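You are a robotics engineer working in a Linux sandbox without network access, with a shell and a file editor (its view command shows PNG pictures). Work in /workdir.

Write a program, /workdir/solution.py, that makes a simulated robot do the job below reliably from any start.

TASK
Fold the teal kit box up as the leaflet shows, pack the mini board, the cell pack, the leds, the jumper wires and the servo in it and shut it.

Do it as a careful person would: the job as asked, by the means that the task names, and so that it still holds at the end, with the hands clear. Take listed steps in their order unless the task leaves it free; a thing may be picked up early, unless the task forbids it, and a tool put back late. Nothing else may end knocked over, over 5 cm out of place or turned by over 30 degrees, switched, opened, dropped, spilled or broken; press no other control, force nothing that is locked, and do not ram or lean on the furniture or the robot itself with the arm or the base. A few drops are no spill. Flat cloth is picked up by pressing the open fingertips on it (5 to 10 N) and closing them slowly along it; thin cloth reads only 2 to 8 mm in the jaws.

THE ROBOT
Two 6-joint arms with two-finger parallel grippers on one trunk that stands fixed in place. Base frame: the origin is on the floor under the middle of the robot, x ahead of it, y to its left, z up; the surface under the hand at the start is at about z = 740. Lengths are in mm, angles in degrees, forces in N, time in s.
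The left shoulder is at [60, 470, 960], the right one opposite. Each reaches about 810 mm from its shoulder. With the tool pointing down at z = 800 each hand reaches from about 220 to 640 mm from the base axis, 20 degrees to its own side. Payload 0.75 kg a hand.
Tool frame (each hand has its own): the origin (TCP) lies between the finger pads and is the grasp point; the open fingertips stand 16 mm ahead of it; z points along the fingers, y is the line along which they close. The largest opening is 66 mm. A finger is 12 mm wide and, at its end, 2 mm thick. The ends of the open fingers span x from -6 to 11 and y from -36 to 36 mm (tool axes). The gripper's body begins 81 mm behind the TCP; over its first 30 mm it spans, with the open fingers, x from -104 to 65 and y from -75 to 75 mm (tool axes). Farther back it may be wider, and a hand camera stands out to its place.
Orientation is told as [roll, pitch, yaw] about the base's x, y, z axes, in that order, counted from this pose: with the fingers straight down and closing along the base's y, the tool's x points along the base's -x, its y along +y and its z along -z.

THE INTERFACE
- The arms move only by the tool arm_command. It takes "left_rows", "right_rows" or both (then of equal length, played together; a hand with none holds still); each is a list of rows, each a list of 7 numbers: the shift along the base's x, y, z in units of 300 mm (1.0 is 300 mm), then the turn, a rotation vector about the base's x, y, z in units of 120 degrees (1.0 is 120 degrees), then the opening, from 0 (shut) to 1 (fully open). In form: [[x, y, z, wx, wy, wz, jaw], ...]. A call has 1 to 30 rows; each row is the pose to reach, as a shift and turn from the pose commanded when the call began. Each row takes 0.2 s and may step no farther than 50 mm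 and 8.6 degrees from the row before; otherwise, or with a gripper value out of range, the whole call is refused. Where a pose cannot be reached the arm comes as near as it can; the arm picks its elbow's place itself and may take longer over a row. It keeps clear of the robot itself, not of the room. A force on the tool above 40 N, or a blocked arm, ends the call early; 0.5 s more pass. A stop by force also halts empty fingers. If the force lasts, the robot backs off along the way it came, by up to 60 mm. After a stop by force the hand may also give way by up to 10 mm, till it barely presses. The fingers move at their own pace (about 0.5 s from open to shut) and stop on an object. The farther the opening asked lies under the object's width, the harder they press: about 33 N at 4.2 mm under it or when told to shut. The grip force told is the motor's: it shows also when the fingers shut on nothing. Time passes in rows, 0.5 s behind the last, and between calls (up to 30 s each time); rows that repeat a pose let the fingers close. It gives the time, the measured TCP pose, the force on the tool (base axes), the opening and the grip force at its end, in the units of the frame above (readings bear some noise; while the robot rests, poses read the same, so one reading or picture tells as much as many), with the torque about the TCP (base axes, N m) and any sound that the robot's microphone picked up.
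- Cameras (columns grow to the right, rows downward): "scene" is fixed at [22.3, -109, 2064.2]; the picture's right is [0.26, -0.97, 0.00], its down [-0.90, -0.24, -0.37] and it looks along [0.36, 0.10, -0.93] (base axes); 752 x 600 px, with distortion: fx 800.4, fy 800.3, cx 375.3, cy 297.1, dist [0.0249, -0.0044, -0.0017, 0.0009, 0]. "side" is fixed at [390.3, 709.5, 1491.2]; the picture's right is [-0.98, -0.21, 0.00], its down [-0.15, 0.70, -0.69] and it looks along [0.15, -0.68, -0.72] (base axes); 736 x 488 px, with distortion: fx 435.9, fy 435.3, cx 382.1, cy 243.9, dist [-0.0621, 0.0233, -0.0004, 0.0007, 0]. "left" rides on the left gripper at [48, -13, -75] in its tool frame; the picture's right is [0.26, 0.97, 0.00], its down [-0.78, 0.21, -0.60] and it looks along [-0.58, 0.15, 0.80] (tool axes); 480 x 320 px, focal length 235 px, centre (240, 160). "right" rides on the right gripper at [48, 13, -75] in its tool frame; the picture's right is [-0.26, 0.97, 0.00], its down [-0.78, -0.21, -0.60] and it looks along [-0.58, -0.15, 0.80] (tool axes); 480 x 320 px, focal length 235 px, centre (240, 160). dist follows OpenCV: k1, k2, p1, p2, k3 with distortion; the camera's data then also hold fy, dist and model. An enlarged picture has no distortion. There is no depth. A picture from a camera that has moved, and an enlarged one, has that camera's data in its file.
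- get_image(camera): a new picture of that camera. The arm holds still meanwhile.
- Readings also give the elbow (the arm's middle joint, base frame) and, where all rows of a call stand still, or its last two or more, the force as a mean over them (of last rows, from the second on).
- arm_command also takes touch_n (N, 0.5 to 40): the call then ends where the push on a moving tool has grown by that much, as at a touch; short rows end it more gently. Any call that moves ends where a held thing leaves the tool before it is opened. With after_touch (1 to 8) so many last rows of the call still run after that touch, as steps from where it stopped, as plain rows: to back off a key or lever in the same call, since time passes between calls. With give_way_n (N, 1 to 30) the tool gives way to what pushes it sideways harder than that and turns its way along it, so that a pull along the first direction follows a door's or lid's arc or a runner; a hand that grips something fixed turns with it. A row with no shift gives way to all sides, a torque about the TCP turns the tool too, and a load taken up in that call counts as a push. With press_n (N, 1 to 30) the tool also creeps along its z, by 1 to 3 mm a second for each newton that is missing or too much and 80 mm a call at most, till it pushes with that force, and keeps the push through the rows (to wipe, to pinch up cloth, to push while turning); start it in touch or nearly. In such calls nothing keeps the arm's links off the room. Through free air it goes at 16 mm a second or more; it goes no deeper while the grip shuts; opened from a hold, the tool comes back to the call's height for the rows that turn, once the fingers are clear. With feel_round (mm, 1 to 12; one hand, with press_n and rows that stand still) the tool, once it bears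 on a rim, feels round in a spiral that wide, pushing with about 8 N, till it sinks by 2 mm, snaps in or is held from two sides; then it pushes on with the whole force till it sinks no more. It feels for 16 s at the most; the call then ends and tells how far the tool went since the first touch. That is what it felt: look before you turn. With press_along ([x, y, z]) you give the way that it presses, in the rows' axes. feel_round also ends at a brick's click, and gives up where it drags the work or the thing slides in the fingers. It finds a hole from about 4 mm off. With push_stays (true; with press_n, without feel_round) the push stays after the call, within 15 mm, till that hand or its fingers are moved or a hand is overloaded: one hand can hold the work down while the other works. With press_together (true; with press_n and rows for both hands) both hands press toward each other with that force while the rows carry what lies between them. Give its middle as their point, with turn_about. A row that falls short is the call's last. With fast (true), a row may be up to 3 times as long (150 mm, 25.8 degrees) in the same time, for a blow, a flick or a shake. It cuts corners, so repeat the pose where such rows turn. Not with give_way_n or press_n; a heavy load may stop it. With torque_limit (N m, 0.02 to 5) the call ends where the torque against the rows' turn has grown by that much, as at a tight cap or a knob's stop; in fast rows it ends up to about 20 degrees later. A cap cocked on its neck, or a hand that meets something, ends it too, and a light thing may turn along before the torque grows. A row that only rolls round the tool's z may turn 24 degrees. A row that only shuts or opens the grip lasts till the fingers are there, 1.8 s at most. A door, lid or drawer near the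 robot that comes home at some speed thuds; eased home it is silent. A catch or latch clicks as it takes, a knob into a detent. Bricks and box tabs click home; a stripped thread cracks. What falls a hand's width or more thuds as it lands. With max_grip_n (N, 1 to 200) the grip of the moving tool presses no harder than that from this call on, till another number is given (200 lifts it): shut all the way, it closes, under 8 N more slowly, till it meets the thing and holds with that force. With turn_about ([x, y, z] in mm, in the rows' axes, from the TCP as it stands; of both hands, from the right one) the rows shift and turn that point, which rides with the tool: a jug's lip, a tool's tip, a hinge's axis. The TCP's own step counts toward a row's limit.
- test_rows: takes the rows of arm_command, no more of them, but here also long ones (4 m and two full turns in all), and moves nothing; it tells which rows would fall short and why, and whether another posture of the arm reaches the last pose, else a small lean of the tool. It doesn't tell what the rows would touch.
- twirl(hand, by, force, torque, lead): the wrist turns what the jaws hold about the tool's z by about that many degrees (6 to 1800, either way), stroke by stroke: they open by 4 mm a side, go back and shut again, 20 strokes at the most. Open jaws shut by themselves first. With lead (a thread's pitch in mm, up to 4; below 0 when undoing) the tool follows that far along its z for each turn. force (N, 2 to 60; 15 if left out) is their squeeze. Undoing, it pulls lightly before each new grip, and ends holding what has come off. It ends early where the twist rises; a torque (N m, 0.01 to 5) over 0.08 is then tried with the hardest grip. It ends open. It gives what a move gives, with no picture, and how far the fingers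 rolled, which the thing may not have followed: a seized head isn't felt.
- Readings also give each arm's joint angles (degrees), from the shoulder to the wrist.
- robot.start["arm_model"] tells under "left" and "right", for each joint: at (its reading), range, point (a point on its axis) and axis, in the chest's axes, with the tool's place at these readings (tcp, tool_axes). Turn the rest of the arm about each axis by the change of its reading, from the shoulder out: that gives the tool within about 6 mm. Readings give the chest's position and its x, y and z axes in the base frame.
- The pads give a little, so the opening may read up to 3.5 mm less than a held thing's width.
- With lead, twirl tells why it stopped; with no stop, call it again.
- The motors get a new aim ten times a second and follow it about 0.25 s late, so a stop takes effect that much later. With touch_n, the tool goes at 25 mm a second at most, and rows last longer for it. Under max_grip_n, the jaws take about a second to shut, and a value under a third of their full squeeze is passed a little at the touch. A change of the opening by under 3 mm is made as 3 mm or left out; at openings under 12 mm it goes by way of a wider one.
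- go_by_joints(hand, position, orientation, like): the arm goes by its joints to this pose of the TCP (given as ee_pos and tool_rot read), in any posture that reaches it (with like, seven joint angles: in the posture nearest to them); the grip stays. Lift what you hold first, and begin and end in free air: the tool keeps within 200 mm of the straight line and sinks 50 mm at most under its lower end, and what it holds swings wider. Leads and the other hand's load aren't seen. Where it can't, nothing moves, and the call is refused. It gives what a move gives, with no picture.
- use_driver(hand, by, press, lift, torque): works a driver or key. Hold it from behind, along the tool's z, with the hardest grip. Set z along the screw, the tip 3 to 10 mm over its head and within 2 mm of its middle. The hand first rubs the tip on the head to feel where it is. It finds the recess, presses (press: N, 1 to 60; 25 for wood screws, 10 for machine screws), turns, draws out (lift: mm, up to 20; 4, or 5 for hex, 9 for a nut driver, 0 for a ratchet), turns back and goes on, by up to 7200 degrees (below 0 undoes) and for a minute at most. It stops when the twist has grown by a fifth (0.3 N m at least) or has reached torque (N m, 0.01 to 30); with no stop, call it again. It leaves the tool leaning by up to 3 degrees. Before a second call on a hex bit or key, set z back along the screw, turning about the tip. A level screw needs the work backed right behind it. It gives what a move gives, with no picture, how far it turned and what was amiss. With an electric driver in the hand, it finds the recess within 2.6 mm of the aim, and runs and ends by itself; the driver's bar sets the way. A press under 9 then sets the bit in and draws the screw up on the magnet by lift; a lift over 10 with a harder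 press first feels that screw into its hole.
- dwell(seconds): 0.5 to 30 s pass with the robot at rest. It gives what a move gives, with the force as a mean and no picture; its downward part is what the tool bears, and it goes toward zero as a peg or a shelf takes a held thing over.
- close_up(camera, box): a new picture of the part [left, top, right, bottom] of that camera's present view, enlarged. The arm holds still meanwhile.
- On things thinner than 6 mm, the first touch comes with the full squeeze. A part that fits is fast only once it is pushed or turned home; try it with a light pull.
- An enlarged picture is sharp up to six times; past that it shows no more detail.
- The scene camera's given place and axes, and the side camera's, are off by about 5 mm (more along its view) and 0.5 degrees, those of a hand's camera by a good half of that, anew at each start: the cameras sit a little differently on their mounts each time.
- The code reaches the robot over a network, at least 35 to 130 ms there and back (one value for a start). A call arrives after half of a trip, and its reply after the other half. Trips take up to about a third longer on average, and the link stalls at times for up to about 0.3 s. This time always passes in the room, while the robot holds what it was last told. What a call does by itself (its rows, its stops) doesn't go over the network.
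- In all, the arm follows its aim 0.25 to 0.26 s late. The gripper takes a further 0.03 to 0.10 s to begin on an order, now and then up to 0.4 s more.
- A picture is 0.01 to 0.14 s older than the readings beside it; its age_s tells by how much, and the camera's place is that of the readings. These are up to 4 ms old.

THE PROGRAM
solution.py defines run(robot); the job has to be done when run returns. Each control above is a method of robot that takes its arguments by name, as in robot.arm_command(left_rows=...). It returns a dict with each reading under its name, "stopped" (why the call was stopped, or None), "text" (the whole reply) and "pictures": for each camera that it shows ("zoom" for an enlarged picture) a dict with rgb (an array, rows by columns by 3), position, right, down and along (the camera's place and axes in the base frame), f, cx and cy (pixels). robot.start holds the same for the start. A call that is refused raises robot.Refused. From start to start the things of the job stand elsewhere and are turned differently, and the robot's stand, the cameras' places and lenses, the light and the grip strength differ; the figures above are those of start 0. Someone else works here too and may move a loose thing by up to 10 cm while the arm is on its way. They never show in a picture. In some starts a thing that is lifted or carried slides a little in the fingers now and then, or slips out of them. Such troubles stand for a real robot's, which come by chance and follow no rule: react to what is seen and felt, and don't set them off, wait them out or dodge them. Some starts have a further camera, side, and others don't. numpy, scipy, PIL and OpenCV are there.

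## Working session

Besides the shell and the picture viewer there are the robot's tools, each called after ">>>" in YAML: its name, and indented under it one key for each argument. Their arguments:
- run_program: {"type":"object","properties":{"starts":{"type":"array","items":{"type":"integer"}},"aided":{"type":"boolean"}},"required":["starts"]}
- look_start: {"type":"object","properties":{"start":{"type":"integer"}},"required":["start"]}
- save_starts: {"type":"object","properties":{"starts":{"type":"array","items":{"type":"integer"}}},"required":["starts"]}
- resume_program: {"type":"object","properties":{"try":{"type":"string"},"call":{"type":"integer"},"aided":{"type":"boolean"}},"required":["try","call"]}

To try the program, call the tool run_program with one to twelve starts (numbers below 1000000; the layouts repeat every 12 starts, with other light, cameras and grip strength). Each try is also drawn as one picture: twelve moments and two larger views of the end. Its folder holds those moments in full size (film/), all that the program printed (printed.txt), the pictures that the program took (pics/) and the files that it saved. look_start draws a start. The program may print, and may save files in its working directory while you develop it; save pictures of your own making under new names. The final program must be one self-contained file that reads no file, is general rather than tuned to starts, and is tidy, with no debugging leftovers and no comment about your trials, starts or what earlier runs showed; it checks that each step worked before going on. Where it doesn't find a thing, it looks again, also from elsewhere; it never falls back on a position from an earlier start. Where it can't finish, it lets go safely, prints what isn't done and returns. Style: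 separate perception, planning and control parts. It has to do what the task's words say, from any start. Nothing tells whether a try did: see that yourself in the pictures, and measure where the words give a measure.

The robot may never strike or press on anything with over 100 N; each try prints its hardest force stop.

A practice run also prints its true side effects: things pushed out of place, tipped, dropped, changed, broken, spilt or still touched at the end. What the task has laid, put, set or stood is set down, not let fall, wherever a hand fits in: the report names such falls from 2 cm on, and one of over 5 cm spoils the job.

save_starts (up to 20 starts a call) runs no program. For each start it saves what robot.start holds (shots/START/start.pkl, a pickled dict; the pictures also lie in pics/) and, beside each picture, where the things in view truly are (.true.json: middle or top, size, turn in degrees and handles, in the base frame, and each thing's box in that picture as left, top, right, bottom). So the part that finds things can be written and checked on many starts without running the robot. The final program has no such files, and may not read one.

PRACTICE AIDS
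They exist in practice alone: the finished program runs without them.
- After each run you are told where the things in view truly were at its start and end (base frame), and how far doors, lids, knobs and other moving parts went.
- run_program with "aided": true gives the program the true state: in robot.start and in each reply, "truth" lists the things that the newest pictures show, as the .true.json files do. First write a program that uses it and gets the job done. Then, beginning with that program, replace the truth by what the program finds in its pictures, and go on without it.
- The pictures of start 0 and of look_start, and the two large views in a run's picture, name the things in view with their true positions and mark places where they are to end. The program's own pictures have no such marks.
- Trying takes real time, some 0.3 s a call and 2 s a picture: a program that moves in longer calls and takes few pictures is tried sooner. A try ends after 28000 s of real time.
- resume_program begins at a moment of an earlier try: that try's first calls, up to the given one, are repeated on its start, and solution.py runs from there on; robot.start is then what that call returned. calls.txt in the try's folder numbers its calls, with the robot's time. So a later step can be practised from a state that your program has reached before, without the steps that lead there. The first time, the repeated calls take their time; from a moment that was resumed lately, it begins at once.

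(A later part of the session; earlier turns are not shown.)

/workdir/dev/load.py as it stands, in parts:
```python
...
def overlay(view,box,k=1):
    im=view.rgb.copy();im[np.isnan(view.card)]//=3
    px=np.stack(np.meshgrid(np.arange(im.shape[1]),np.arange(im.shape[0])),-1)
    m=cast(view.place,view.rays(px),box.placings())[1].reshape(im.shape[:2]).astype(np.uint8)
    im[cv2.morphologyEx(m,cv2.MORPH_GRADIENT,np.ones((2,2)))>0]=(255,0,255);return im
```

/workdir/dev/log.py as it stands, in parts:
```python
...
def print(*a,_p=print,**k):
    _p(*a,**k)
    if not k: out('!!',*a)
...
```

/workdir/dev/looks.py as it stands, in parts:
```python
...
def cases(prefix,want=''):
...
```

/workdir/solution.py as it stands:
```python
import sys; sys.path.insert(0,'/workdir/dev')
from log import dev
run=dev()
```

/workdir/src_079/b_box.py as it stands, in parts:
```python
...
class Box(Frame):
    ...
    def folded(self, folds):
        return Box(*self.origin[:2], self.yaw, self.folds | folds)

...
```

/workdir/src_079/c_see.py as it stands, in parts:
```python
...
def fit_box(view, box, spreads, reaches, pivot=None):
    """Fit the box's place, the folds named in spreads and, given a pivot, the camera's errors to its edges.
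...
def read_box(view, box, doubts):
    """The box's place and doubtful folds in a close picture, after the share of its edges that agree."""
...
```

```bash
cd /workdir && python3 dev/mont.py 2 750 runs/079_start372/pics/488_zoom.png runs/079_start372/pics/504_zoom.png runs/079_start372/pics/520_zoom.png runs/079_start372/pics/547_zoom.png; sed -n 1,488p src/c_see.py
```

```text
# ======================================================================== perception

WOOD_COLOUR = np.float32([0.57, 0.45, 0.325])


def white_balanced(rgb):
    """The picture with its colours scaled so that the table's wood looks as it does in plain light."""
    red, green, blue = cv2.split(np.log(rgb + 1))
    wood = (np.abs(green - blue - 0.37) < 0.24) & (np.abs(red - green - 0.2) < 0.3) & (rgb[..., 1] > 25)
    return rgb * (255 * WOOD_COLOUR / np.median(rgb[wood], 0)) if wood.mean() > 0.05 else rgb


class View:
    """A picture with its camera."""

    def __init__(self, picture):
        self.rgb = picture["rgb"]
        self.place = np.array(picture["position"], float)
        self.axes = Rotation.from_matrix(np.array([picture[k] for k in ("right", "down", "along")]).T).as_matrix()
        self.given = self.place, self.axes
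        self.focal = np.array([picture["f"], picture.get("fy", picture["f"])], float)
        self.centre = np.array([picture["cx"], picture["cy"]], float)
        self.dist = np.array(picture.get("dist", [0] * 5), float)
        smooth = white_balanced(cv2.GaussianBlur(self.rgb.astype(np.float32), (0, 0), 0.7))
        self.hue, self.saturation, self.value = cv2.split(cv2.cvtColor(smooth / 255, cv2.COLOR_RGB2HSV))
        self.teal_level = 2 * (smooth[..., 1:].min(-1) - smooth[..., 0])
        self.teal = self.teal_level / (smooth.sum(-1) + 30)
        self.card = np.clip(self.teal / 0.2, 0, 1)

    def correct(self, pivot, errors):
        """Tilt the camera about a point (two angles) and lift it."""
        R = turn([errors[0], errors[1], 0])
        self.place = pivot + R @ (self.given[0] - pivot) + errors[2] * Z
        self.axes = R @ self.given[1]

    def depth(self, points):
        return (np.asarray(points, float) - self.place) @ self.axes[:, 2]

    def scale(self, point):
        """Pixels per millimetre at a point."""
        return self.focal[0] / self.depth(point)

    def project(self, points):
        d = (np.asarray(points, float) - self.place) @ self.axes
        z = np.maximum(d[..., 2], 1e-3)
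        x, y, k = d[..., 0] / z, d[..., 1] / z, self.dist
        r = np.minimum(x * x + y * y, 2.5)
        g = 1 + r * (k[0] + r * (k[1] + r * k[4]))
        return np.stack([x * g + 2 * k[2] * x * y + k[3] * (r + 2 * x * x),
                         y * g + k[2] * (r + 2 * y * y) + 2 * k[3] * x * y], -1) * self.focal + self.centre

    def rays(self, pixels):
        flat = (np.asarray(pixels, float).reshape(-1, 2) - self.centre) / self.focal
        if self.dist.any():
            flat = cv2.undistortPoints(flat[:, None], np.eye(3), self.dist)[:, 0]
        return np.c_[flat, np.ones(len(flat))] @ self.axes.T

    def on_level(self, pixels, z):
        """Where the pixels' rays meet a level plane."""
        rays = self.rays(pixels)
        return self.place + rays * ((z - self.place[2]) / rays[:, 2:])

    def across(self, points, along):
        """The pixels of points on an edge, and the edge's unit normals in the picture."""
        at = self.project(points)
        tangent = self.project(points + along) - at
        return at, np.c_[tangent[:, 1], -tangent[:, 0]] / (np.linalg.norm(tangent, axis=1)[:, None] + 1e-9)

    def coloured(self, hue, saturation):
        middle, half = (hue[0] + hue[1]) / 2, (hue[1] - hue[0]) / 2
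        return ((np.abs(wrap(self.hue - middle)) <= half) & (self.value > 0.08)
                & (self.saturation >= saturation[0]) & (self.saturation <= saturation[1]))

    def wood(self):
        return self.coloured((18, 43), (0.22, 0.64))

    def glare(self):
        """What is much brighter than the wood around it."""
        wood = self.wood().astype(np.float32)
        width = (int(150 * self.focal[0] * max(-self.axes[2, 2], 0.5) / max(self.place[2] - TABLE, 60)),) * 2
        around = (cv2.blur(self.value * wood, width) + 0.02 * WOOD_COLOUR[0]) / (cv2.blur(wood, width) + 0.02)
        return (self.value > 1.22 * around) & (self.teal < 0.08)

    def hide(self, balls):
        """Mark as unknown what is grey within these balls (middle, radius): the robot's arms."""
        near = np.zeros(self.card.shape, np.uint8)
        for middle, radius in balls:
            if self.depth(middle) > radius:
                cv2.circle(near, np.clip(self.project(middle), -9999, 9999).astype(int).tolist(),
                           int(radius * self.scale(middle)), 1, -1)
        width = 3 + 2 * int(2 * self.scale(TABLE * Z + 400 * X))
        grey = cv2.morphologyEx(near & (np.abs(self.teal) < 0.14), cv2.MORPH_OPEN, np.ones((width, width)))
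        self.card[cv2.dilate(grey, np.ones((width, width))) > 0] = np.nan


def sample(image, pixels):
    pixels = np.clip(pixels, -9999, 9999).astype(np.float32)
    return cv2.remap(image, pixels[..., 0], pixels[..., 1], cv2.INTER_LINEAR,
                     borderMode=cv2.BORDER_CONSTANT, borderValue=(np.nan,) * 4)


def robust_fit(residuals, x, spread, scale, rounds=2):
    """Gauss-Newton with outliers weighed down and a prior of the given spread about zero."""
    prior = 1 / np.asarray(spread, float) ** 2
    for _ in range(rounds):
        r = residuals(x)
        J = np.array([(residuals(x + 1e-3 * e) - r) / 1e-3 for e in np.eye(len(x))]).T
        w = 1 / (1 + (r / scale) ** 2) / max(1.0, scale) ** 2
        x = x - np.linalg.solve(J.T @ (J * w[:, None]) + np.diag(prior), J.T @ (w * r) + prior * x)
    return x, residuals(x)


class Plan:
    """A top view of the table in square cells: rows along x, columns along y."""

    CELL = 4.0
    CORNER = np.array([60.0, -680.0])
    SHAPE = (220, 370)
    POINTS = np.concatenate([CORNER + CELL * np.stack(np.indices(SHAPE), -1), np.full(SHAPE + (1,), TABLE)], -1)

    @classmethod
    def cells(cls, points):
        return (np.asarray(points)[..., :2] - cls.CORNER) / cls.CELL

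    @classmethod
    def read(cls, grid, points):
        i = np.clip(np.round(cls.cells(points)).astype(int), 0, np.array(cls.SHAPE) - 1)
        return grid[i[..., 0], i[..., 1]]

    @classmethod
    def covered(cls, hulls):
        """The cells under the convex hulls of these sets of points."""
        grid = np.zeros(cls.SHAPE, np.uint8)
        for points in hulls:
            corners = np.round(cls.cells(points)[:, ::-1] * 16).astype(np.int32)
            cv2.fillConvexPoly(grid, cv2.convexHull(corners), 1, shift=4)
        return grid > 0

    @classmethod
    def seen(cls, view, image):
        return np.nan_to_num(sample(image.astype(np.float32), view.project(cls.POINTS)))

    @classmethod
    def distance(cls, grid):
        """For each cell, how far it is to the nearest marked one."""
        return cv2.distanceTransform((~grid).astype(np.uint8), cv2.DIST_L2, 5) * cls.CELL


def cast(origin, rays, placings, depth=None, printed=None):
    """For each ray: how far it gets, and whether it ends on printed card (not on a cut edge or the table)."""
    depth = np.full(len(rays), np.inf) if depth is None else depth.copy()
    printed = np.zeros(len(rays), bool) if printed is None else printed.copy()
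    for name, (R, t) in placings.items():
        panel = PANELS[name]
        gaps = panel.offsets - panel.normals @ R.T @ (origin - t)
        slopes = panel.normals @ R.T @ rays.T + 1e-12
        reach = gaps[:, None] / slopes
        entries = np.where(slopes < 0, reach, -np.inf)
        entry = entries.max(0)
        hit = np.flatnonzero((entry < np.where(slopes > 0, reach, np.inf).min(0)) & (entry < depth))
        depth[hit], printed[hit] = entry[hit], panel.printed[entries[:, hit].argmax(0)]
    return depth, printed


RIMS = {name: panel.rim() for name, panel in PANELS.items()}


def rim_points(box):
    return np.vstack([RIMS[name][0] @ R.T + t for name, (R, t) in box.placings().items()])


def match_edges(view, box, reach):
    """Slide the expected look of each piece of edge across the picture, by up to reach mm.

    Gives the indices of the rim points found, their pixels, the search directions and how many were expected.
    """
    placings, step, half = box.placings(), 0.5 * view.scale(box.origin), 8
    along = np.vstack([np.cross(Z, RIMS[name][1]) @ R.T for name, (R, _) in placings.items()])
    at, normal = view.across(rim_points(box), along)

    def lines(i, n):
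        return at[i, None] + normal[i, None] * step * np.arange(-n, n + 1)[None, :, None]

    short = lines(slice(None), half)
    depth, printed = (a.reshape(len(at), -1) for a in cast(view.place, view.rays(short), placings))
    steep = np.abs(np.diff(np.pad(np.minimum(depth, 9999), ((0, 0), (1, 1)), "reflect"))) > 6
    known = ~(printed & steep[:, 1:] & steep[:, :-1])       # a face that is seen edge on may not show
    i = np.flatnonzero(((printed & known).sum(1) >= 4) & ((~printed[:, 2:-2]).sum(1) >= 3)
                       & np.isfinite(sample(view.card, short)).all(1))
    if not len(i):
        return i, at[i], normal[i], 0
    n = int(reach * 2)
    seen = np.lib.stride_tricks.sliding_window_view(sample(view.card, lines(i, half + n)), 2 * half + 1, 1)
    wanted = cv2.GaussianBlur(np.float32(printed[i]), (5, 1), 1.0, borderType=cv2.BORDER_REPLICATE)
    cost = np.nan_to_num(((seen - wanted[:, None]) ** 2 * known[i, None]).sum(2), nan=2 * half)
    best = cost.argmin(1)
    k = np.flatnonzero((cost.min(1) < 1.6) & (best > 0) & (best < 2 * n))
    a, b, c = (cost[k, best[k] + j] for j in (-1, 0, 1))
    offset = step * (best[k] - n + 0.5 * (a - c) / (a - 2 * b + c + 1e-6))
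    return i[k], at[i[k]] + normal[i[k]] * offset[:, None], normal[i[k]], len(i)


def fit_box(view, box, spreads, reaches, pivot=None):
    """Fit the box's place, the folds named in spreads and, given a pivot, the camera's errors to its edges.

    Gives the box, the share of its edges that agree, and the camera's errors.
    """
    def guess(x):
        if pivot is not None:
            view.correct(pivot, x[-3:])
        return box.put(box.moved(*x[:3])).folded({name: box[name] + d for name, d in zip(spreads, x[3:])})

    def residuals(x):
        return ((view.project(rim_points(guess(x))[i]) - pixels) * normals).sum(1) / view.scale(box.origin)

    spread = [20, 20, 10, *spreads.values()] + [0.2, 0.2, 5] * (pivot is not None)
    x = np.zeros(len(spread))
    for reach in reaches:
        i, pixels, normals, expected = match_edges(view, guess(x), reach)
        if len(i) < 25:
            return box, 0.0, np.zeros(3)
        x, misses = robust_fit(residuals, x, spread, max(0.4, reach / 5))
    return guess(x), (np.abs(misses) < 1.2).sum() / expected, x[-3:]


def search_box(view, boxes, turns):
    """Which of these boxes, turned by which of these angles and put where, best covers what is teal."""
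    seen = Plan.seen(view, np.nan_to_num(view.card, nan=0.5) - 0.5)
    rims = cv2.findContours((seen > 0).astype(np.uint8), cv2.RETR_EXTERNAL, cv2.CHAIN_APPROX_SIMPLE)[0]
    spectrum = np.fft.rfft2(cv2.drawContours(seen, rims, -1, 0.5, -1), (512, 512))
    found = []
    for box, angle in itertools.product(boxes, turns):
        trial = box.put(box.moved(0, 0, angle))
        shadow = Plan.covered(view.on_level(view.project(h), TABLE) for h in trial.hulls().values())
        score = np.fft.irfft2(spectrum * np.fft.rfft2(shadow, (512, 512)).conj())
        shift = wrap(np.array(np.unravel_index(score.argmax(), score.shape)), 512) * Plan.CELL
        found.append((score.max() - 0.2 * shadow.sum(), box.put(Frame(*(box.origin[:2] + shift), wrap(trial.yaw)))))
    return max(found, key=lambda f: f[0])[1]


def variants(box, doubt):
    """The box with each combination of some doubtful folds (panel: angles)."""
    return [box.folded(dict(zip(doubt, angles))) for angles in itertools.product(*doubt.values())]


def choose_folds(view, box, doubt):
    """The variant of the box that looks most like the picture."""
    options = variants(box, doubt)
    moving = {n for name in doubt for n in carried_by(name)}
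    corners = view.project(np.vstack([h for option in options for n, h in option.hulls().items() if n in moving]))
    low, high = corners.min(0) - 5, corners.max(0) + 5
    pixels = low + (high - low) * np.random.default_rng(0).random((120, 120, 2))
    seen = sample(view.card, pixels).ravel()
    rays, seen = view.rays(pixels)[np.isfinite(seen)], seen[np.isfinite(seen)]
    rest = cast(view.place, rays, {n: p for n, p in box.placings().items() if n not in moving})

    def mismatch(option):
        placings = {n: p for n, p in option.placings().items() if n in moving}
        return np.abs(cast(view.place, rays, placings, *rest)[1] - seen).sum()

    return min(options, key=mismatch)


def read_box(view, box, doubts):
    """The box's place and doubtful folds in a close picture, after the share of its edges that agree."""
    fits = [fit_box(view, b, {}, (10, 5, 2.5)) for b in (box, search_box(view, [box], range(-6, 7, 3)))]
    seen, readings = max(fits, key=lambda fit: fit[1])[0], []
    for _ in range(2):
        for doubt in doubts:
            seen = choose_folds(view, seen, doubt)
        spreads = {name: 0.4 for name, fold in seen.folds.items() if fold}
        spreads |= {name: 1.5 for doubt in doubts for name in doubt}
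        seen, agreement, _ = fit_box(view, seen, spreads, (5, 2.5, 2))
        readings.append((agreement, seen))
        if agreement > 0.7 or not doubts:
            break
    return max(readings, key=lambda r: r[0])


def fit_packet(view, rough, outline):
    """Fit a packet's silhouette to an outline in the picture; gives the mean miss in mm and the packet."""
    ways = np.array([[cos(a), sin(a)] for a in range(0, 360, 10)]).T
    extent, scale = (outline @ ways).max(0), view.scale(rough.origin)

    def residuals(d):
        return ((view.project(rough.put(rough.moved(*d[:3])).points()) @ ways).max(0) + d[3] - extent) / scale

    d, misses = robust_fit(residuals, np.zeros(4), [15, 15, 20, 0.4], 2.0, rounds=4)
    return np.sqrt(np.mean(misses ** 2)), rough.put(rough.moved(*d[:3]))


def outlines(mask):
    """The outlines of the mask's solid, roughly convex patches."""
    mask = cv2.morphologyEx(mask.astype(np.uint8), cv2.MORPH_CLOSE, np.ones((3, 3)))
    contours = cv2.findContours(mask, cv2.RETR_EXTERNAL, cv2.CHAIN_APPROX_SIMPLE)[0]
    mask = cv2.morphologyEx(cv2.drawContours(mask, contours, -1, 1, -1), cv2.MORPH_OPEN, np.ones((3, 3)))
    for contour in cv2.findContours(mask, cv2.RETR_EXTERNAL, cv2.CHAIN_APPROX_SIMPLE)[0]:
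        outline = cv2.convexHull(contour)[:, 0].astype(np.float32)
        if len(outline) >= 4 and cv2.contourArea(contour) > 0.6 * cv2.contourArea(outline):
            yield outline


def as_packet(view, name, outline):
    """The ways in which an outline could be this packet, lying flat or else on a side, each with its miss."""
    size = PACKETS[name].size
    (x, y), sides, angle = cv2.minAreaRect(view.on_level(outline, TABLE + 12)[:, :2].astype(np.float32))
    if max(sides) > 30 and 0.4 < np.prod(sides) / size[:2].prod() < 2.5:
        for order, doubt in (([0, 1, 2], 0), ([0, 2, 1], 1.2), ([1, 2, 0], 1.4)):
            for yaw in (angle, angle + 90):
                miss, packet = fit_packet(view, Packet(name, x, y, yaw, size[order]), outline)
                yield miss + doubt, packet


def find_packets(view):
    """The packets in a picture, by name. Glare may bleach a packet's top, so that only its size tells it."""
    glare, found = view.glare(), []
    for name, kind in PACKETS.items():
        plain = view.coloured(kind.hue, kind.saturation) & (view.value > kind.value)
        paled = glare & view.coloured(np.add(kind.hue, (-6, 6)), (0, kind.saturation[1]))
        for mask, doubt in ((plain, 0), (plain | paled, 0.2), (plain | glare, 0.9)):
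            found += [(miss + doubt, p) for outline in outlines(mask) for miss, p in as_packet(view, name, outline)]
    packets = {}
    for miss, packet in sorted(found, key=lambda f: f[0]):
        if miss < 2.6 and all(np.linalg.norm(packet.origin - p.origin) > 20 for p in packets.values()):
            packets.setdefault(packet.name, packet)
    return packets


def most_central(packets):
    """Of some estimates of a packet the one nearest to the rest, or of two the later: shade or a wall may mislead."""
    return min(reversed(packets), key=lambda p: sum(np.linalg.norm(p.origin - other.origin) for other in packets))


class Table:
    """The table top and the other things on it, as one picture shows them."""

    def __init__(self, view, own):
        """own: the hulls of the job's things, which are not counted as other things."""
        wood = Plan.seen(view, view.wood()) > 0.5
        _, labels, stats, _ = cv2.connectedComponentsWithStats(
            cv2.morphologyEx(wood.astype(np.uint8), cv2.MORPH_OPEN, np.ones((3, 3))))
        large = 1 + np.flatnonzero(stats[1:, cv2.CC_STAT_AREA] > 300)
        self.top = Plan.covered([Plan.POINTS[np.isin(labels, large)]])
        self.inside, self.outside = Plan.distance(~self.top), Plan.distance(self.top)
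        shadows = Plan.covered(view.on_level(view.project(h), TABLE) for h in own)
        other = (self.inside > 10) & ~wood & (Plan.distance(shadows) > 7)
        other = cv2.morphologyEx(other.astype(np.uint8), cv2.MORPH_OPEN, np.ones((2, 2)))
        _, labels, stats, _ = cv2.connectedComponentsWithStats(other)
        self.other = other > 0
        self.tall = self.other & (stats[:, cv2.CC_STAT_AREA] > 600)[labels]


def find_rim(view, points, outward, reach):
    """Search up to reach pixels to either side of each point for a step from teal to bare table.

    Gives the indices of the points found, their pixels and the search directions.
    """
    at, normal = view.across(points, np.cross(Z, outward))
    normal *= np.sign(((view.project(points + outward) - at) * normal).sum(1))[:, None]
    steps = np.arange(-reach - 4, reach + 4.1, 0.5)
    line = at[:, None] + normal[:, None] * steps[None, :, None]
    teal, level = sample(view.teal, line), sample(view.teal_level, line)
    on_rim = (teal[:, :-16] > 0.2) & (teal[:, 16:] < -0.12)
    score = np.nan_to_num(np.where(on_rim, level[:, 6:-10] - level[:, 10:-6], 0))
    best = score.argmax(1)
    i = np.flatnonzero((score.max(1) > 15) & (best > 0) & (best < score.shape[1] - 1) & (view.depth(points) > 20))
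    a, b, c = (score[i, best[i] + k] for k in (-1, 0, 1))
    offset = steps[8:-8][best[i]] + 0.25 * (a - c) / (a - 2 * b + c - 1e-6)
    return i, at[i] + normal[i] * offset[:, None], normal[i]


def blank_rim(box):
    """Points on the upper rim of the flat blank, with their outward normals."""
    points, normals = (np.vstack([rim[k] for rim in RIMS.values()]) for k in (0, 1))
    free = [not any(panel.covers(p[:2]) for panel in PANELS.values()) for p in points + 4 * normals]
    return box.at(points[free] + CARD / 2 * Z), box.dir(normals[free])


def calibrate_arm(model, shots, touches=()):
    """Fit an arm's errors to hand pictures (view, joints, mount, box) of the flat blank, and touches (joints, z).

    Gives the number of rim points that agree, and the median miss in pixels.
    """
    rims = [blank_rim(box) for *_, box in shots]

    def place(errors):
        for view, q, mount, _ in shots:
            view.place, view.axes = model.camera(q, mount, errors)

    def residuals(errors):
        place(errors)
        seen = [((shot[0].project(points[i]) - pixel) * normal).sum(1)
                for shot, (points, _), (i, pixel, normal) in zip(shots, rims, found)]
        return np.concatenate(seen + [np.full(20, model.tip(q, errors)[0][2] - z) for q, z in touches])

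    for reach in (45, 35, 24, 14, 8, 5, 4):
        place(model.errors)
        found = [find_rim(shot[0], *rim, reach) for shot, rim in zip(shots, rims)]
        model.errors, misses = robust_fit(residuals, model.errors, model.SPREAD / 2, max(0.7, reach / 6))
    return int((np.abs(misses) < 1.5).sum()), np.median(np.r_[np.abs(misses), 9])


def angles(low, high, step=1.5):
    return np.arange(low, high + 0.01, step)


class Eyes:
    """Keeps track of the box, the packets and the table by the scene camera."""

    def __init__(self, rig):
        self.rig = rig
        self.overview = View(rig.robot.start["pictures"]["scene"])
        self.pivot, self.errors = np.array([400, 0, TABLE]), np.zeros(3)
        self.box = None
        self.packets = {}
        self.packed = {}        # for each packet in the box: where it was put and seen, with the box's place then
        self.table = None

    def view(self, points=None, margin=40):
        """A new picture: the whole scene, or these points enlarged."""
        if points is None:
            picture = self.rig.call("get_image", camera="scene")["pictures"]["scene"]
        else:
            pixels, pad = self.overview.project(points), margin * self.overview.scale(points[0])
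            size = np.array(self.overview.card.shape[::-1])
            part = np.r_[np.clip(pixels.min(0) - pad, 0, size - 60), np.clip(pixels.max(0) + pad, 60, size)]
            picture = self.rig.call("close_up", camera="scene", box=part.astype(int).tolist())["pictures"]["zoom"]
        view = View(picture)
        view.correct(self.pivot, self.errors)
        view.hide(self.rig.bulk())
        return view

    def find_blank(self):
        """Find the flat blank anywhere on the table, and true the camera on its known outline."""
        for _ in range(3):
            view = self.view()
            box = search_box(view, [Box(*self.pivot[:2], 0)], range(-180, 180, 6))
            box = search_box(view, [box], range(-4, 5))
            box, agreement, errors = fit_box(self.view(box.points()), box, {}, (12, 6, 3, 2), self.pivot)
            if agreement > 0.5:
                self.box, self.errors = box, errors
                return
        raise Trouble("the teal blank is not to be seen")

    def look(self, *doubts):
        """Find the box anew. Each doubt (panel: angles) names folds that may have changed."""
        box, readings = self.box, []
        for enough in (0.5, 0.5, 0.45, 0.35):
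            flattest = box.folded({name: min(a, key=abs) for doubt in doubts for name, a in doubt.items()})
            agreement, seen = read_box(self.view(np.vstack([box.points(), flattest.points()])), box, doubts)
            readings.append((agreement * (np.linalg.norm(seen.origin - box.origin) < 35), seen))
            agreement, seen = max(readings, key=lambda r: r[0])
            if agreement > enough:
                self.box = seen
                return seen
            whole = self.view()
            box = search_box(whole, variants(box, doubts[0] if doubts else {}), [0])
            box = search_box(whole, [box], range(-45, 46, 3))
        raise Trouble("the box does not look as it should")

    def see_unmoved(self, mm=9, degrees=4):
        before = self.box
        if not self.look().is_near(before, mm, degrees):
            raise Trouble("the box has moved")

    def survey(self):
        """Find the packets and map the table. Packets that were put into the box go along with it."""
        whole = self.view()
        seen = find_packets(whole)
        places = [p.origin for p in seen.values()]
        if len(seen | self.packed) < len(PACKETS) or not places:
            places += [[x, y, TABLE] for x in (260, 700) for y in (-450, 0)]
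        seen |= find_packets(self.view(np.array(places), 70))
        for name, sightings in self.packed.items():
            known = [packet.put(packet.carried(box, self.box)) for packet, box in sightings[-2:]]
            if name not in seen or any(seen[name].is_near(p, 30, 181) for p in known):
                seen[name] = most_central(known + [p for p in seen.values() if p.name == name])
        self.packets = seen
        self.table = Table(whole, [*self.box.hulls().values(), *(p.points() for p in self.packets.values())])

    def packet_near(self, packet):
        """Look for a packet with the right hand's camera, and else with the scene camera around its last place."""
        seen = (find_packets(self.rig.hand_view("right")[0]).get(packet.name)
                or find_packets(self.view([packet.origin], 150)).get(packet.name))
        if seen and packet.name in self.packed:
            self.packed[packet.name].append((seen, self.box))
        return seen
```

View /tmp/a.png

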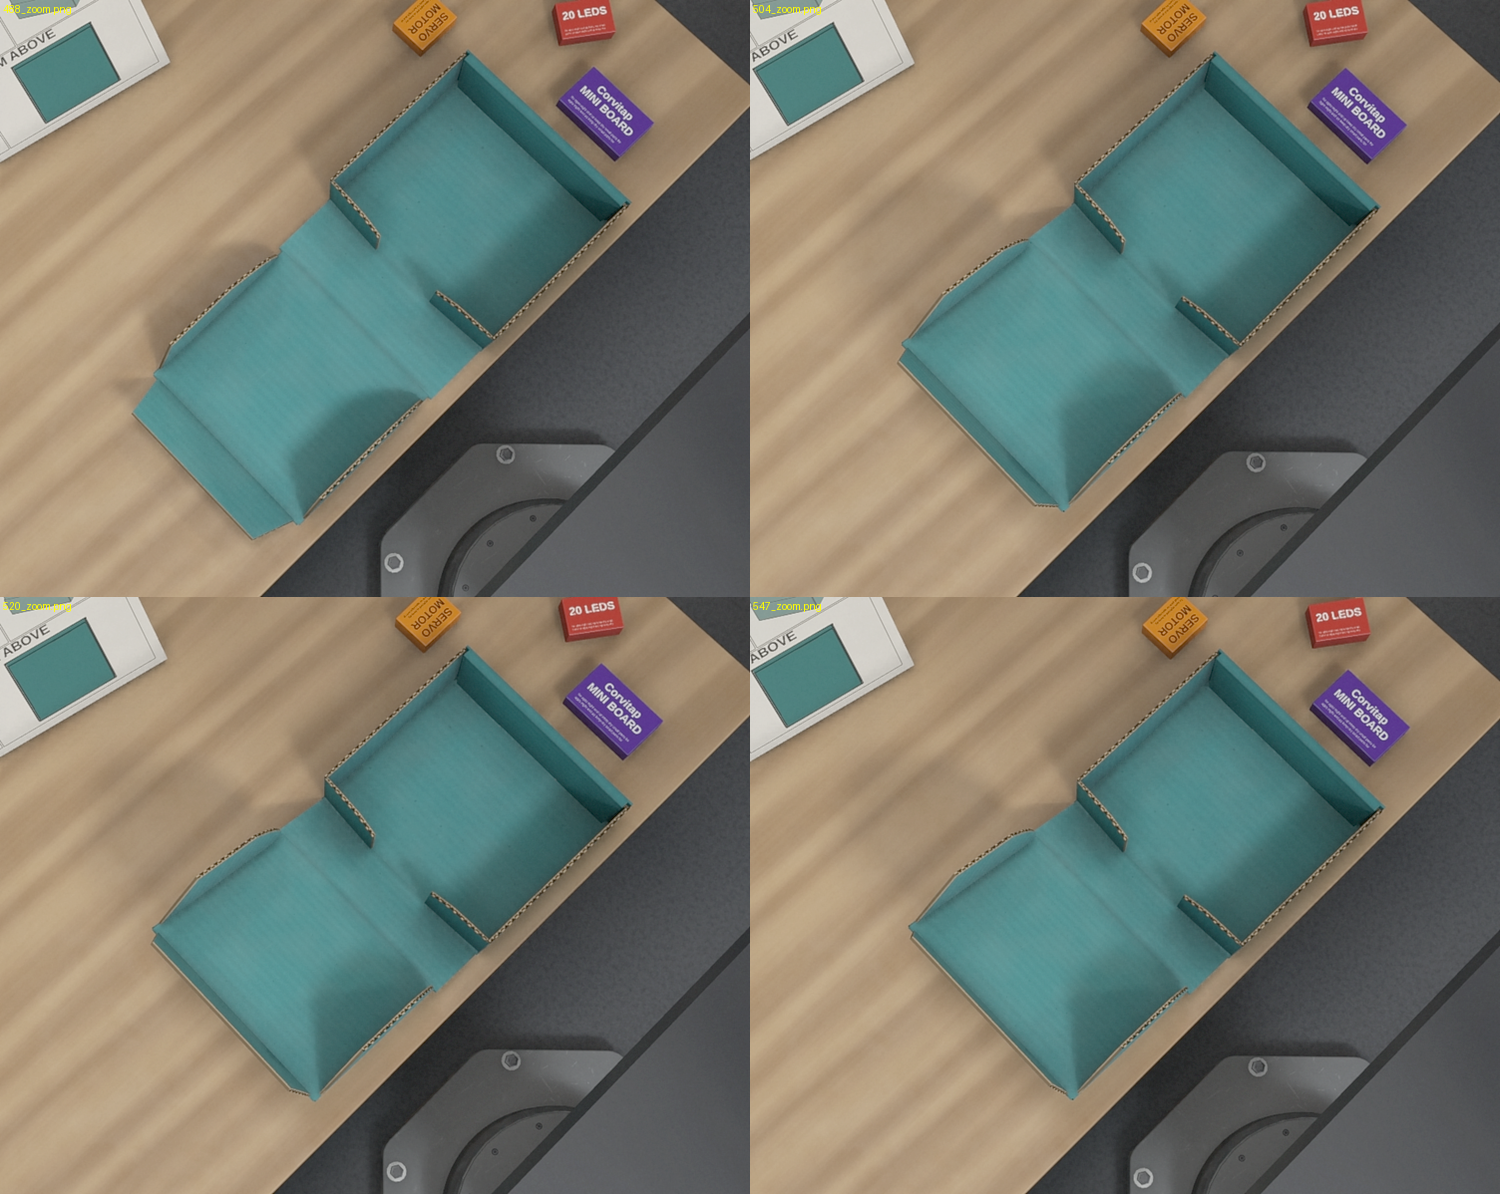

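```bash
cd /workdir && cat dev/looks.py; cat dev/load.py; cat dev/dev.sh; grep -h "look.*BW=" runs/07[4-9]*/log.txt | grep -v "BW=[89][0-9]" | cut -c1-140 | awk '{print $NF, $(NF-1), $(NF-2)}' | sort | uniq -c | sort -rn | head -40
```

```text
"""re-run the step-level looks of runs offline: python3 dev/looks.py prefix [step filter]"""
import sys,re;sys.path.insert(0,'/workdir/dev')
from load import *
def cases(prefix,want=''):
    for d in sorted(glob.glob(f'/workdir/runs/{prefix}*')):
        if not os.path.exists(d+'/kept.pkl'): continue
        K=pickle.load(open(d+'/kept.pkl','rb'));ks=sorted(K)
        ups=[int(l.split()[0]) for l in open(d+'/calls.txt') if l.split()[-1]=='close_up']
        Zs=sorted(glob.glob(d+'/pics/*zoom.png'),key=lambda f:int(os.path.basename(f).split('_')[0]))
        if len(ups)!=len(Zs): continue
        step=None
        for l in open(d+'/log.txt'):
            if l.startswith('=='): step=l[3:].split('(')[0].split(' ',1)[1].strip();k0=int(l.split()[1])
            m=re.match(r'(\d+) look \[\s*([-\d.]+)\s+([-\d.]+)\s*\] ([-\d.]+) q([\d.]+) err \[\s*([-\d.]+)\s+([-\d.]+)\s+([-\d.]+)',l)
            if m and step and re.search(want,step):
                n=int(m[1]);x,y,yaw,q,*err=map(float,m.groups()[1:])
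                if n not in ups: continue
                nxt=[k for k in ks if k>=n];k=K[nxt[0]] if nxt else K[ks[-1]]
                b=Box(x,y,yaw,k['box'][3])
                if not nxt and 'shut' in step: b=b.folded({"back wall": 89, "lid": 92, "tuck": 87})
                v=View(pic(Zs[ups.index(n)]));v.correct(np.array([400,0,TABLE]),k['errors'])
                yield os.path.basename(d),step,v,b,q,np.array(err)
if __name__=='__main__':
    E=[]
    for d,step,v,b,q,err in cases(*sys.argv[1:3]):
        s,a,_=fit_box(v,b,{n:0.4 for n,f in b.folds.items() if f},(5,2.5,2))
        e=err+np.r_[(s.origin-b.origin)[:2],s.yaw-b.yaw];E.append(np.r_[q,a,err,e])
        if len(sys.argv)>3: print(d,step,q,round(a,2),err,e)
    E=np.array(E);np.set_printoptions(precision=2);print(len(E),'q min',E[:,:2].min(0),'mean',E[:,:2].mean(0),'rms',np.sqrt((E[:,2:]**2).mean(0)))
import glob,pickle,json,time,os,sys
for _f in sorted(glob.glob('/workdir/src/[a-y]*.py')): exec(compile(open(_f).read(),_f,'exec'))
np.set_printoptions(precision=1,suppress=True,linewidth=200)
def pic(f):
    j=json.load(open(f[:-4]+'.json'));j['rgb']=cv2.imread(f)[...,::-1].copy();return j
def overlay(view,box,k=1):
    im=view.rgb.copy();im[np.isnan(view.card)]//=3
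    px=np.stack(np.meshgrid(np.arange(im.shape[1]),np.arange(im.shape[0])),-1)
    m=cast(view.place,view.rays(px),box.placings())[1].reshape(im.shape[:2]).astype(np.uint8)
    im[cv2.morphologyEx(m,cv2.MORPH_GRADIENT,np.ones((2,2)))>0]=(255,0,255);return im
printf "import sys; sys.path.insert(0,'/workdir/dev')\nfrom log import dev\nrun=dev($1)\n" > /workdir/solution.py
      5 TK=46(50) LID=16(-0) BW=20(32)
      5 TK=10(40) nwg=86(81) LID=45(22)
      5 LID=0(12) BW=28(-0) 0.6]
      4 TK=45(49) LID=29(3) BW=6(-0)
      4 LID=-1(12) BW=29(-0) ]
      3 nwg=86(77) LID=42(32) BW=35(59)
      3 nwg=86(76) LID=42(33) BW=35(59)
      3 nwg=86(76) BW=45(49) WT=90(86)
      3 LID=16(-0) BW=19(32) 0.5]
      3 LID=1(12) BW=28(-0) 0.3]
      3 LID=-0(12) BW=29(0) ffe=85(90)
      3 LID=-0(12) BW=28(-0) ffe=84(90)
      2 nwg=86(80) BW=38(58) 0.2]
      2 TK=49 nwg=86(76) LID=32
      2 TK=46(50) LID=16(-0) BW=19(32)
      2 LID=1(12) BW=28(-0) ffe=85(90)
      2 LID=1(12) BW=28(-0) -0.4]
      2 LID=1(12) BW=28(-0) -0.3]
      2 LID=0(12) BW=29(-0) -0.3]
      2 LID=0(12) BW=28(0) ffe=85(90)
      2 LID=0(12) BW=27(-0) 0.9]
      2 LID=0(11) BW=28(-0) 0.8]
      2 LID=-1(12) BW=30(-0) 0.5]
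      2 LID=-1(12) BW=29(0) 0.3]
      2 LID=-1(12) BW=29(-0) -0.3]
      2 LID=-1(12) BW=28(0) 0.5]
      2 LID=-0(12) BW=29(-0) 0.6]
      2 LID=-0(12) BW=28(-0) 0.7]
      2 LID=-0(11) BW=29(-0) nfe=85(90)
      2 LID=-0(11) BW=28(-0) ffe=86(90)
      1 nwg=86(80) BW=38(58) 0.7]
      1 nwg=86(80) BW=37(58) 0.2]
      1 nwg=86(77) LID=43(32) BW=35(59)
      1 nwg=86(76) LID=43(33) BW=35(59)
      1 nwg=86(76) BW=45(49) IW=90(94)
      1 TK=49(52) nwg=86(76) LID=43(33)
      1 TK=48(50) nwg=86(77) LID=43(32)
      1 TK=45(50) LID=16(2) BW=21(-0)
      1 TK=45(50) LID=16(2) BW=20(33)
      1 TK=45(50) LID=16(-0) BW=20(32)
```

```bash
cd /workdir && cat > dev/bw.py <<'EOF'
"""after the back wall pass: python3 dev/bw.py prefix"""
import sys,re;sys.path.insert(0,'/workdir/dev')
from looks import *
def firsts(prefix):
    last={}
    for d,step,v,b,q,err in cases(prefix,'fold the back wall'):
        last.setdefault(d,[]).append((v,b,q))
    for d,l in last.items():
        for k in range(2,len(l),3): yield d,*l[k]
if __name__=='__main__':
  for d,v,b,q in firsts(sys.argv[1]):
    b=b.folded({'back wall':31,'lid':0})
    out=[]
    for bw,lid in ((31,0),(20,15),(3,30)):
        s,a,_=fit_box(v,b.folded({'back wall':bw,'lid':lid}),{n:0.4 for n,f in b.folds.items() if f}|{'back wall':1.5,'lid':1.5},(5,2.5,2))
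        out.append('%3.0f %3.0f q%.2f'%(s['back wall'],s['lid'],a))
    a,s=read_box(v,b,LID_DOUBTS)
    print(d,q,' | '.join(out),'=> %3.0f %3.0f q%.2f'%(s['back wall'],s['lid'],a),flush=True)
EOF
time python3 dev/bw.py 079; python3 dev/bw.py 078
```

```text
079_start372 0.85  31   0 q0.77 |  21  16 q0.85 |   3  30 q0.67 =>  21  16 q0.85
real	0m1.934s
user	0m2.420s
sys	0m0.132s
```

```bash
cd /workdir && cat > /tmp/t.py <<'EOF'
import sys;sys.path.insert(0,'/workdir/dev')
from bw import *
L=list(cases('079_start372','fold the back wall'))
print([(s,q) for d,s,v,b,q,e in L])
d,s,v,b,q,e=L[-1]
ims=[]
for bw,lid in ((32,0),(21,16)):
    s,a,_=fit_box(v,b.folded({'back wall':bw,'lid':lid}),{n:0.4 for n,f in b.folds.items() if f}|{'back wall':1.5,'lid':1.5},(5,2.5,2))
    print(s.folds,a,v.place,v.rgb.shape)
    ims.append(overlay(v,s))
cv2.imwrite('/tmp/a.png',cv2.resize(np.hstack([i[40:560,130:660] for i in ims]),None,fx=1.6,fy=1.6)[...,::-1])
EOF
python3 /tmp/t.py; ls runs/079_start372 runs/079_start373; grep -n "truth\|back wall\|lid" runs/079_start372/printed.txt | head
```

```text
[('fold the back wall', 0.79), ('fold the back wall', 0.8), ('fold the back wall', 0.85)]
{'floor': 0.0, 'front wall': np.float64(90.62474233971494), 'wall top': np.float64(90.01856713254783), 'inner wall': np.float64(90.02144469297511), 'back wall': np.float64(31.68180838790828), 'lid': np.float64(0.1513021316651708), 'tuck': np.float64(45.13832768243144), 'near tab': 0.0, 'near wall': np.float64(87.89888122480643), 'near wing': np.float64(92.05494113494024), 'near front ear': np.float64(87.4134129700975), 'near back ear': np.float64(86.63460395390511), 'far tab': 0.0, 'far wall': np.float64(91.80891180107584), 'far wing': np.float64(91.24966493425707), 'far front ear': np.float64(87.20585145982568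), 'far back ear': np.float64(87.12385263843946)} 0.7732426303854876 [ 305.5  160.2 1785.4] (599, 752, 3)
{'floor': 0.0, 'front wall': np.float64(90.58628488289455), 'wall top': np.float64(90.01881625574298), 'inner wall': np.float64(90.02171748916037), 'back wall': np.float64(20.678848213543287), 'lid': np.float64(16.128149516906124), 'tuck': np.float64(45.29289451896766), 'near tab': 0.0, 'near wall': np.float64(87.90077736086303), 'near wing': np.float64(91.93203807194553), 'near front ear': np.float64(87.41341297010301), 'near back ear': np.float64(86.66612177188581), 'far tab': 0.0, 'far wall': np.float64(91.84634745138274), 'far wing': np.float64(90.93638725628527), 'far front ear': np.float64(87.20585145982672), 'far back ear': np.float64(87.11019602733495)} 0.85 [ 305.5  160.2 1785.4] (599, 752, 3)
runs/079_start372:
calls.txt
film
film.png
kept.pkl
log.txt
pics
printed.txt
shots_-1.pkl
shots_1.pkl
solution.py

runs/079_start373:
calls.txt
film
film.png
kept.pkl
log.txt
pics
printed.txt
shots_-1.pkl
shots_1.pkl
solution.py
```

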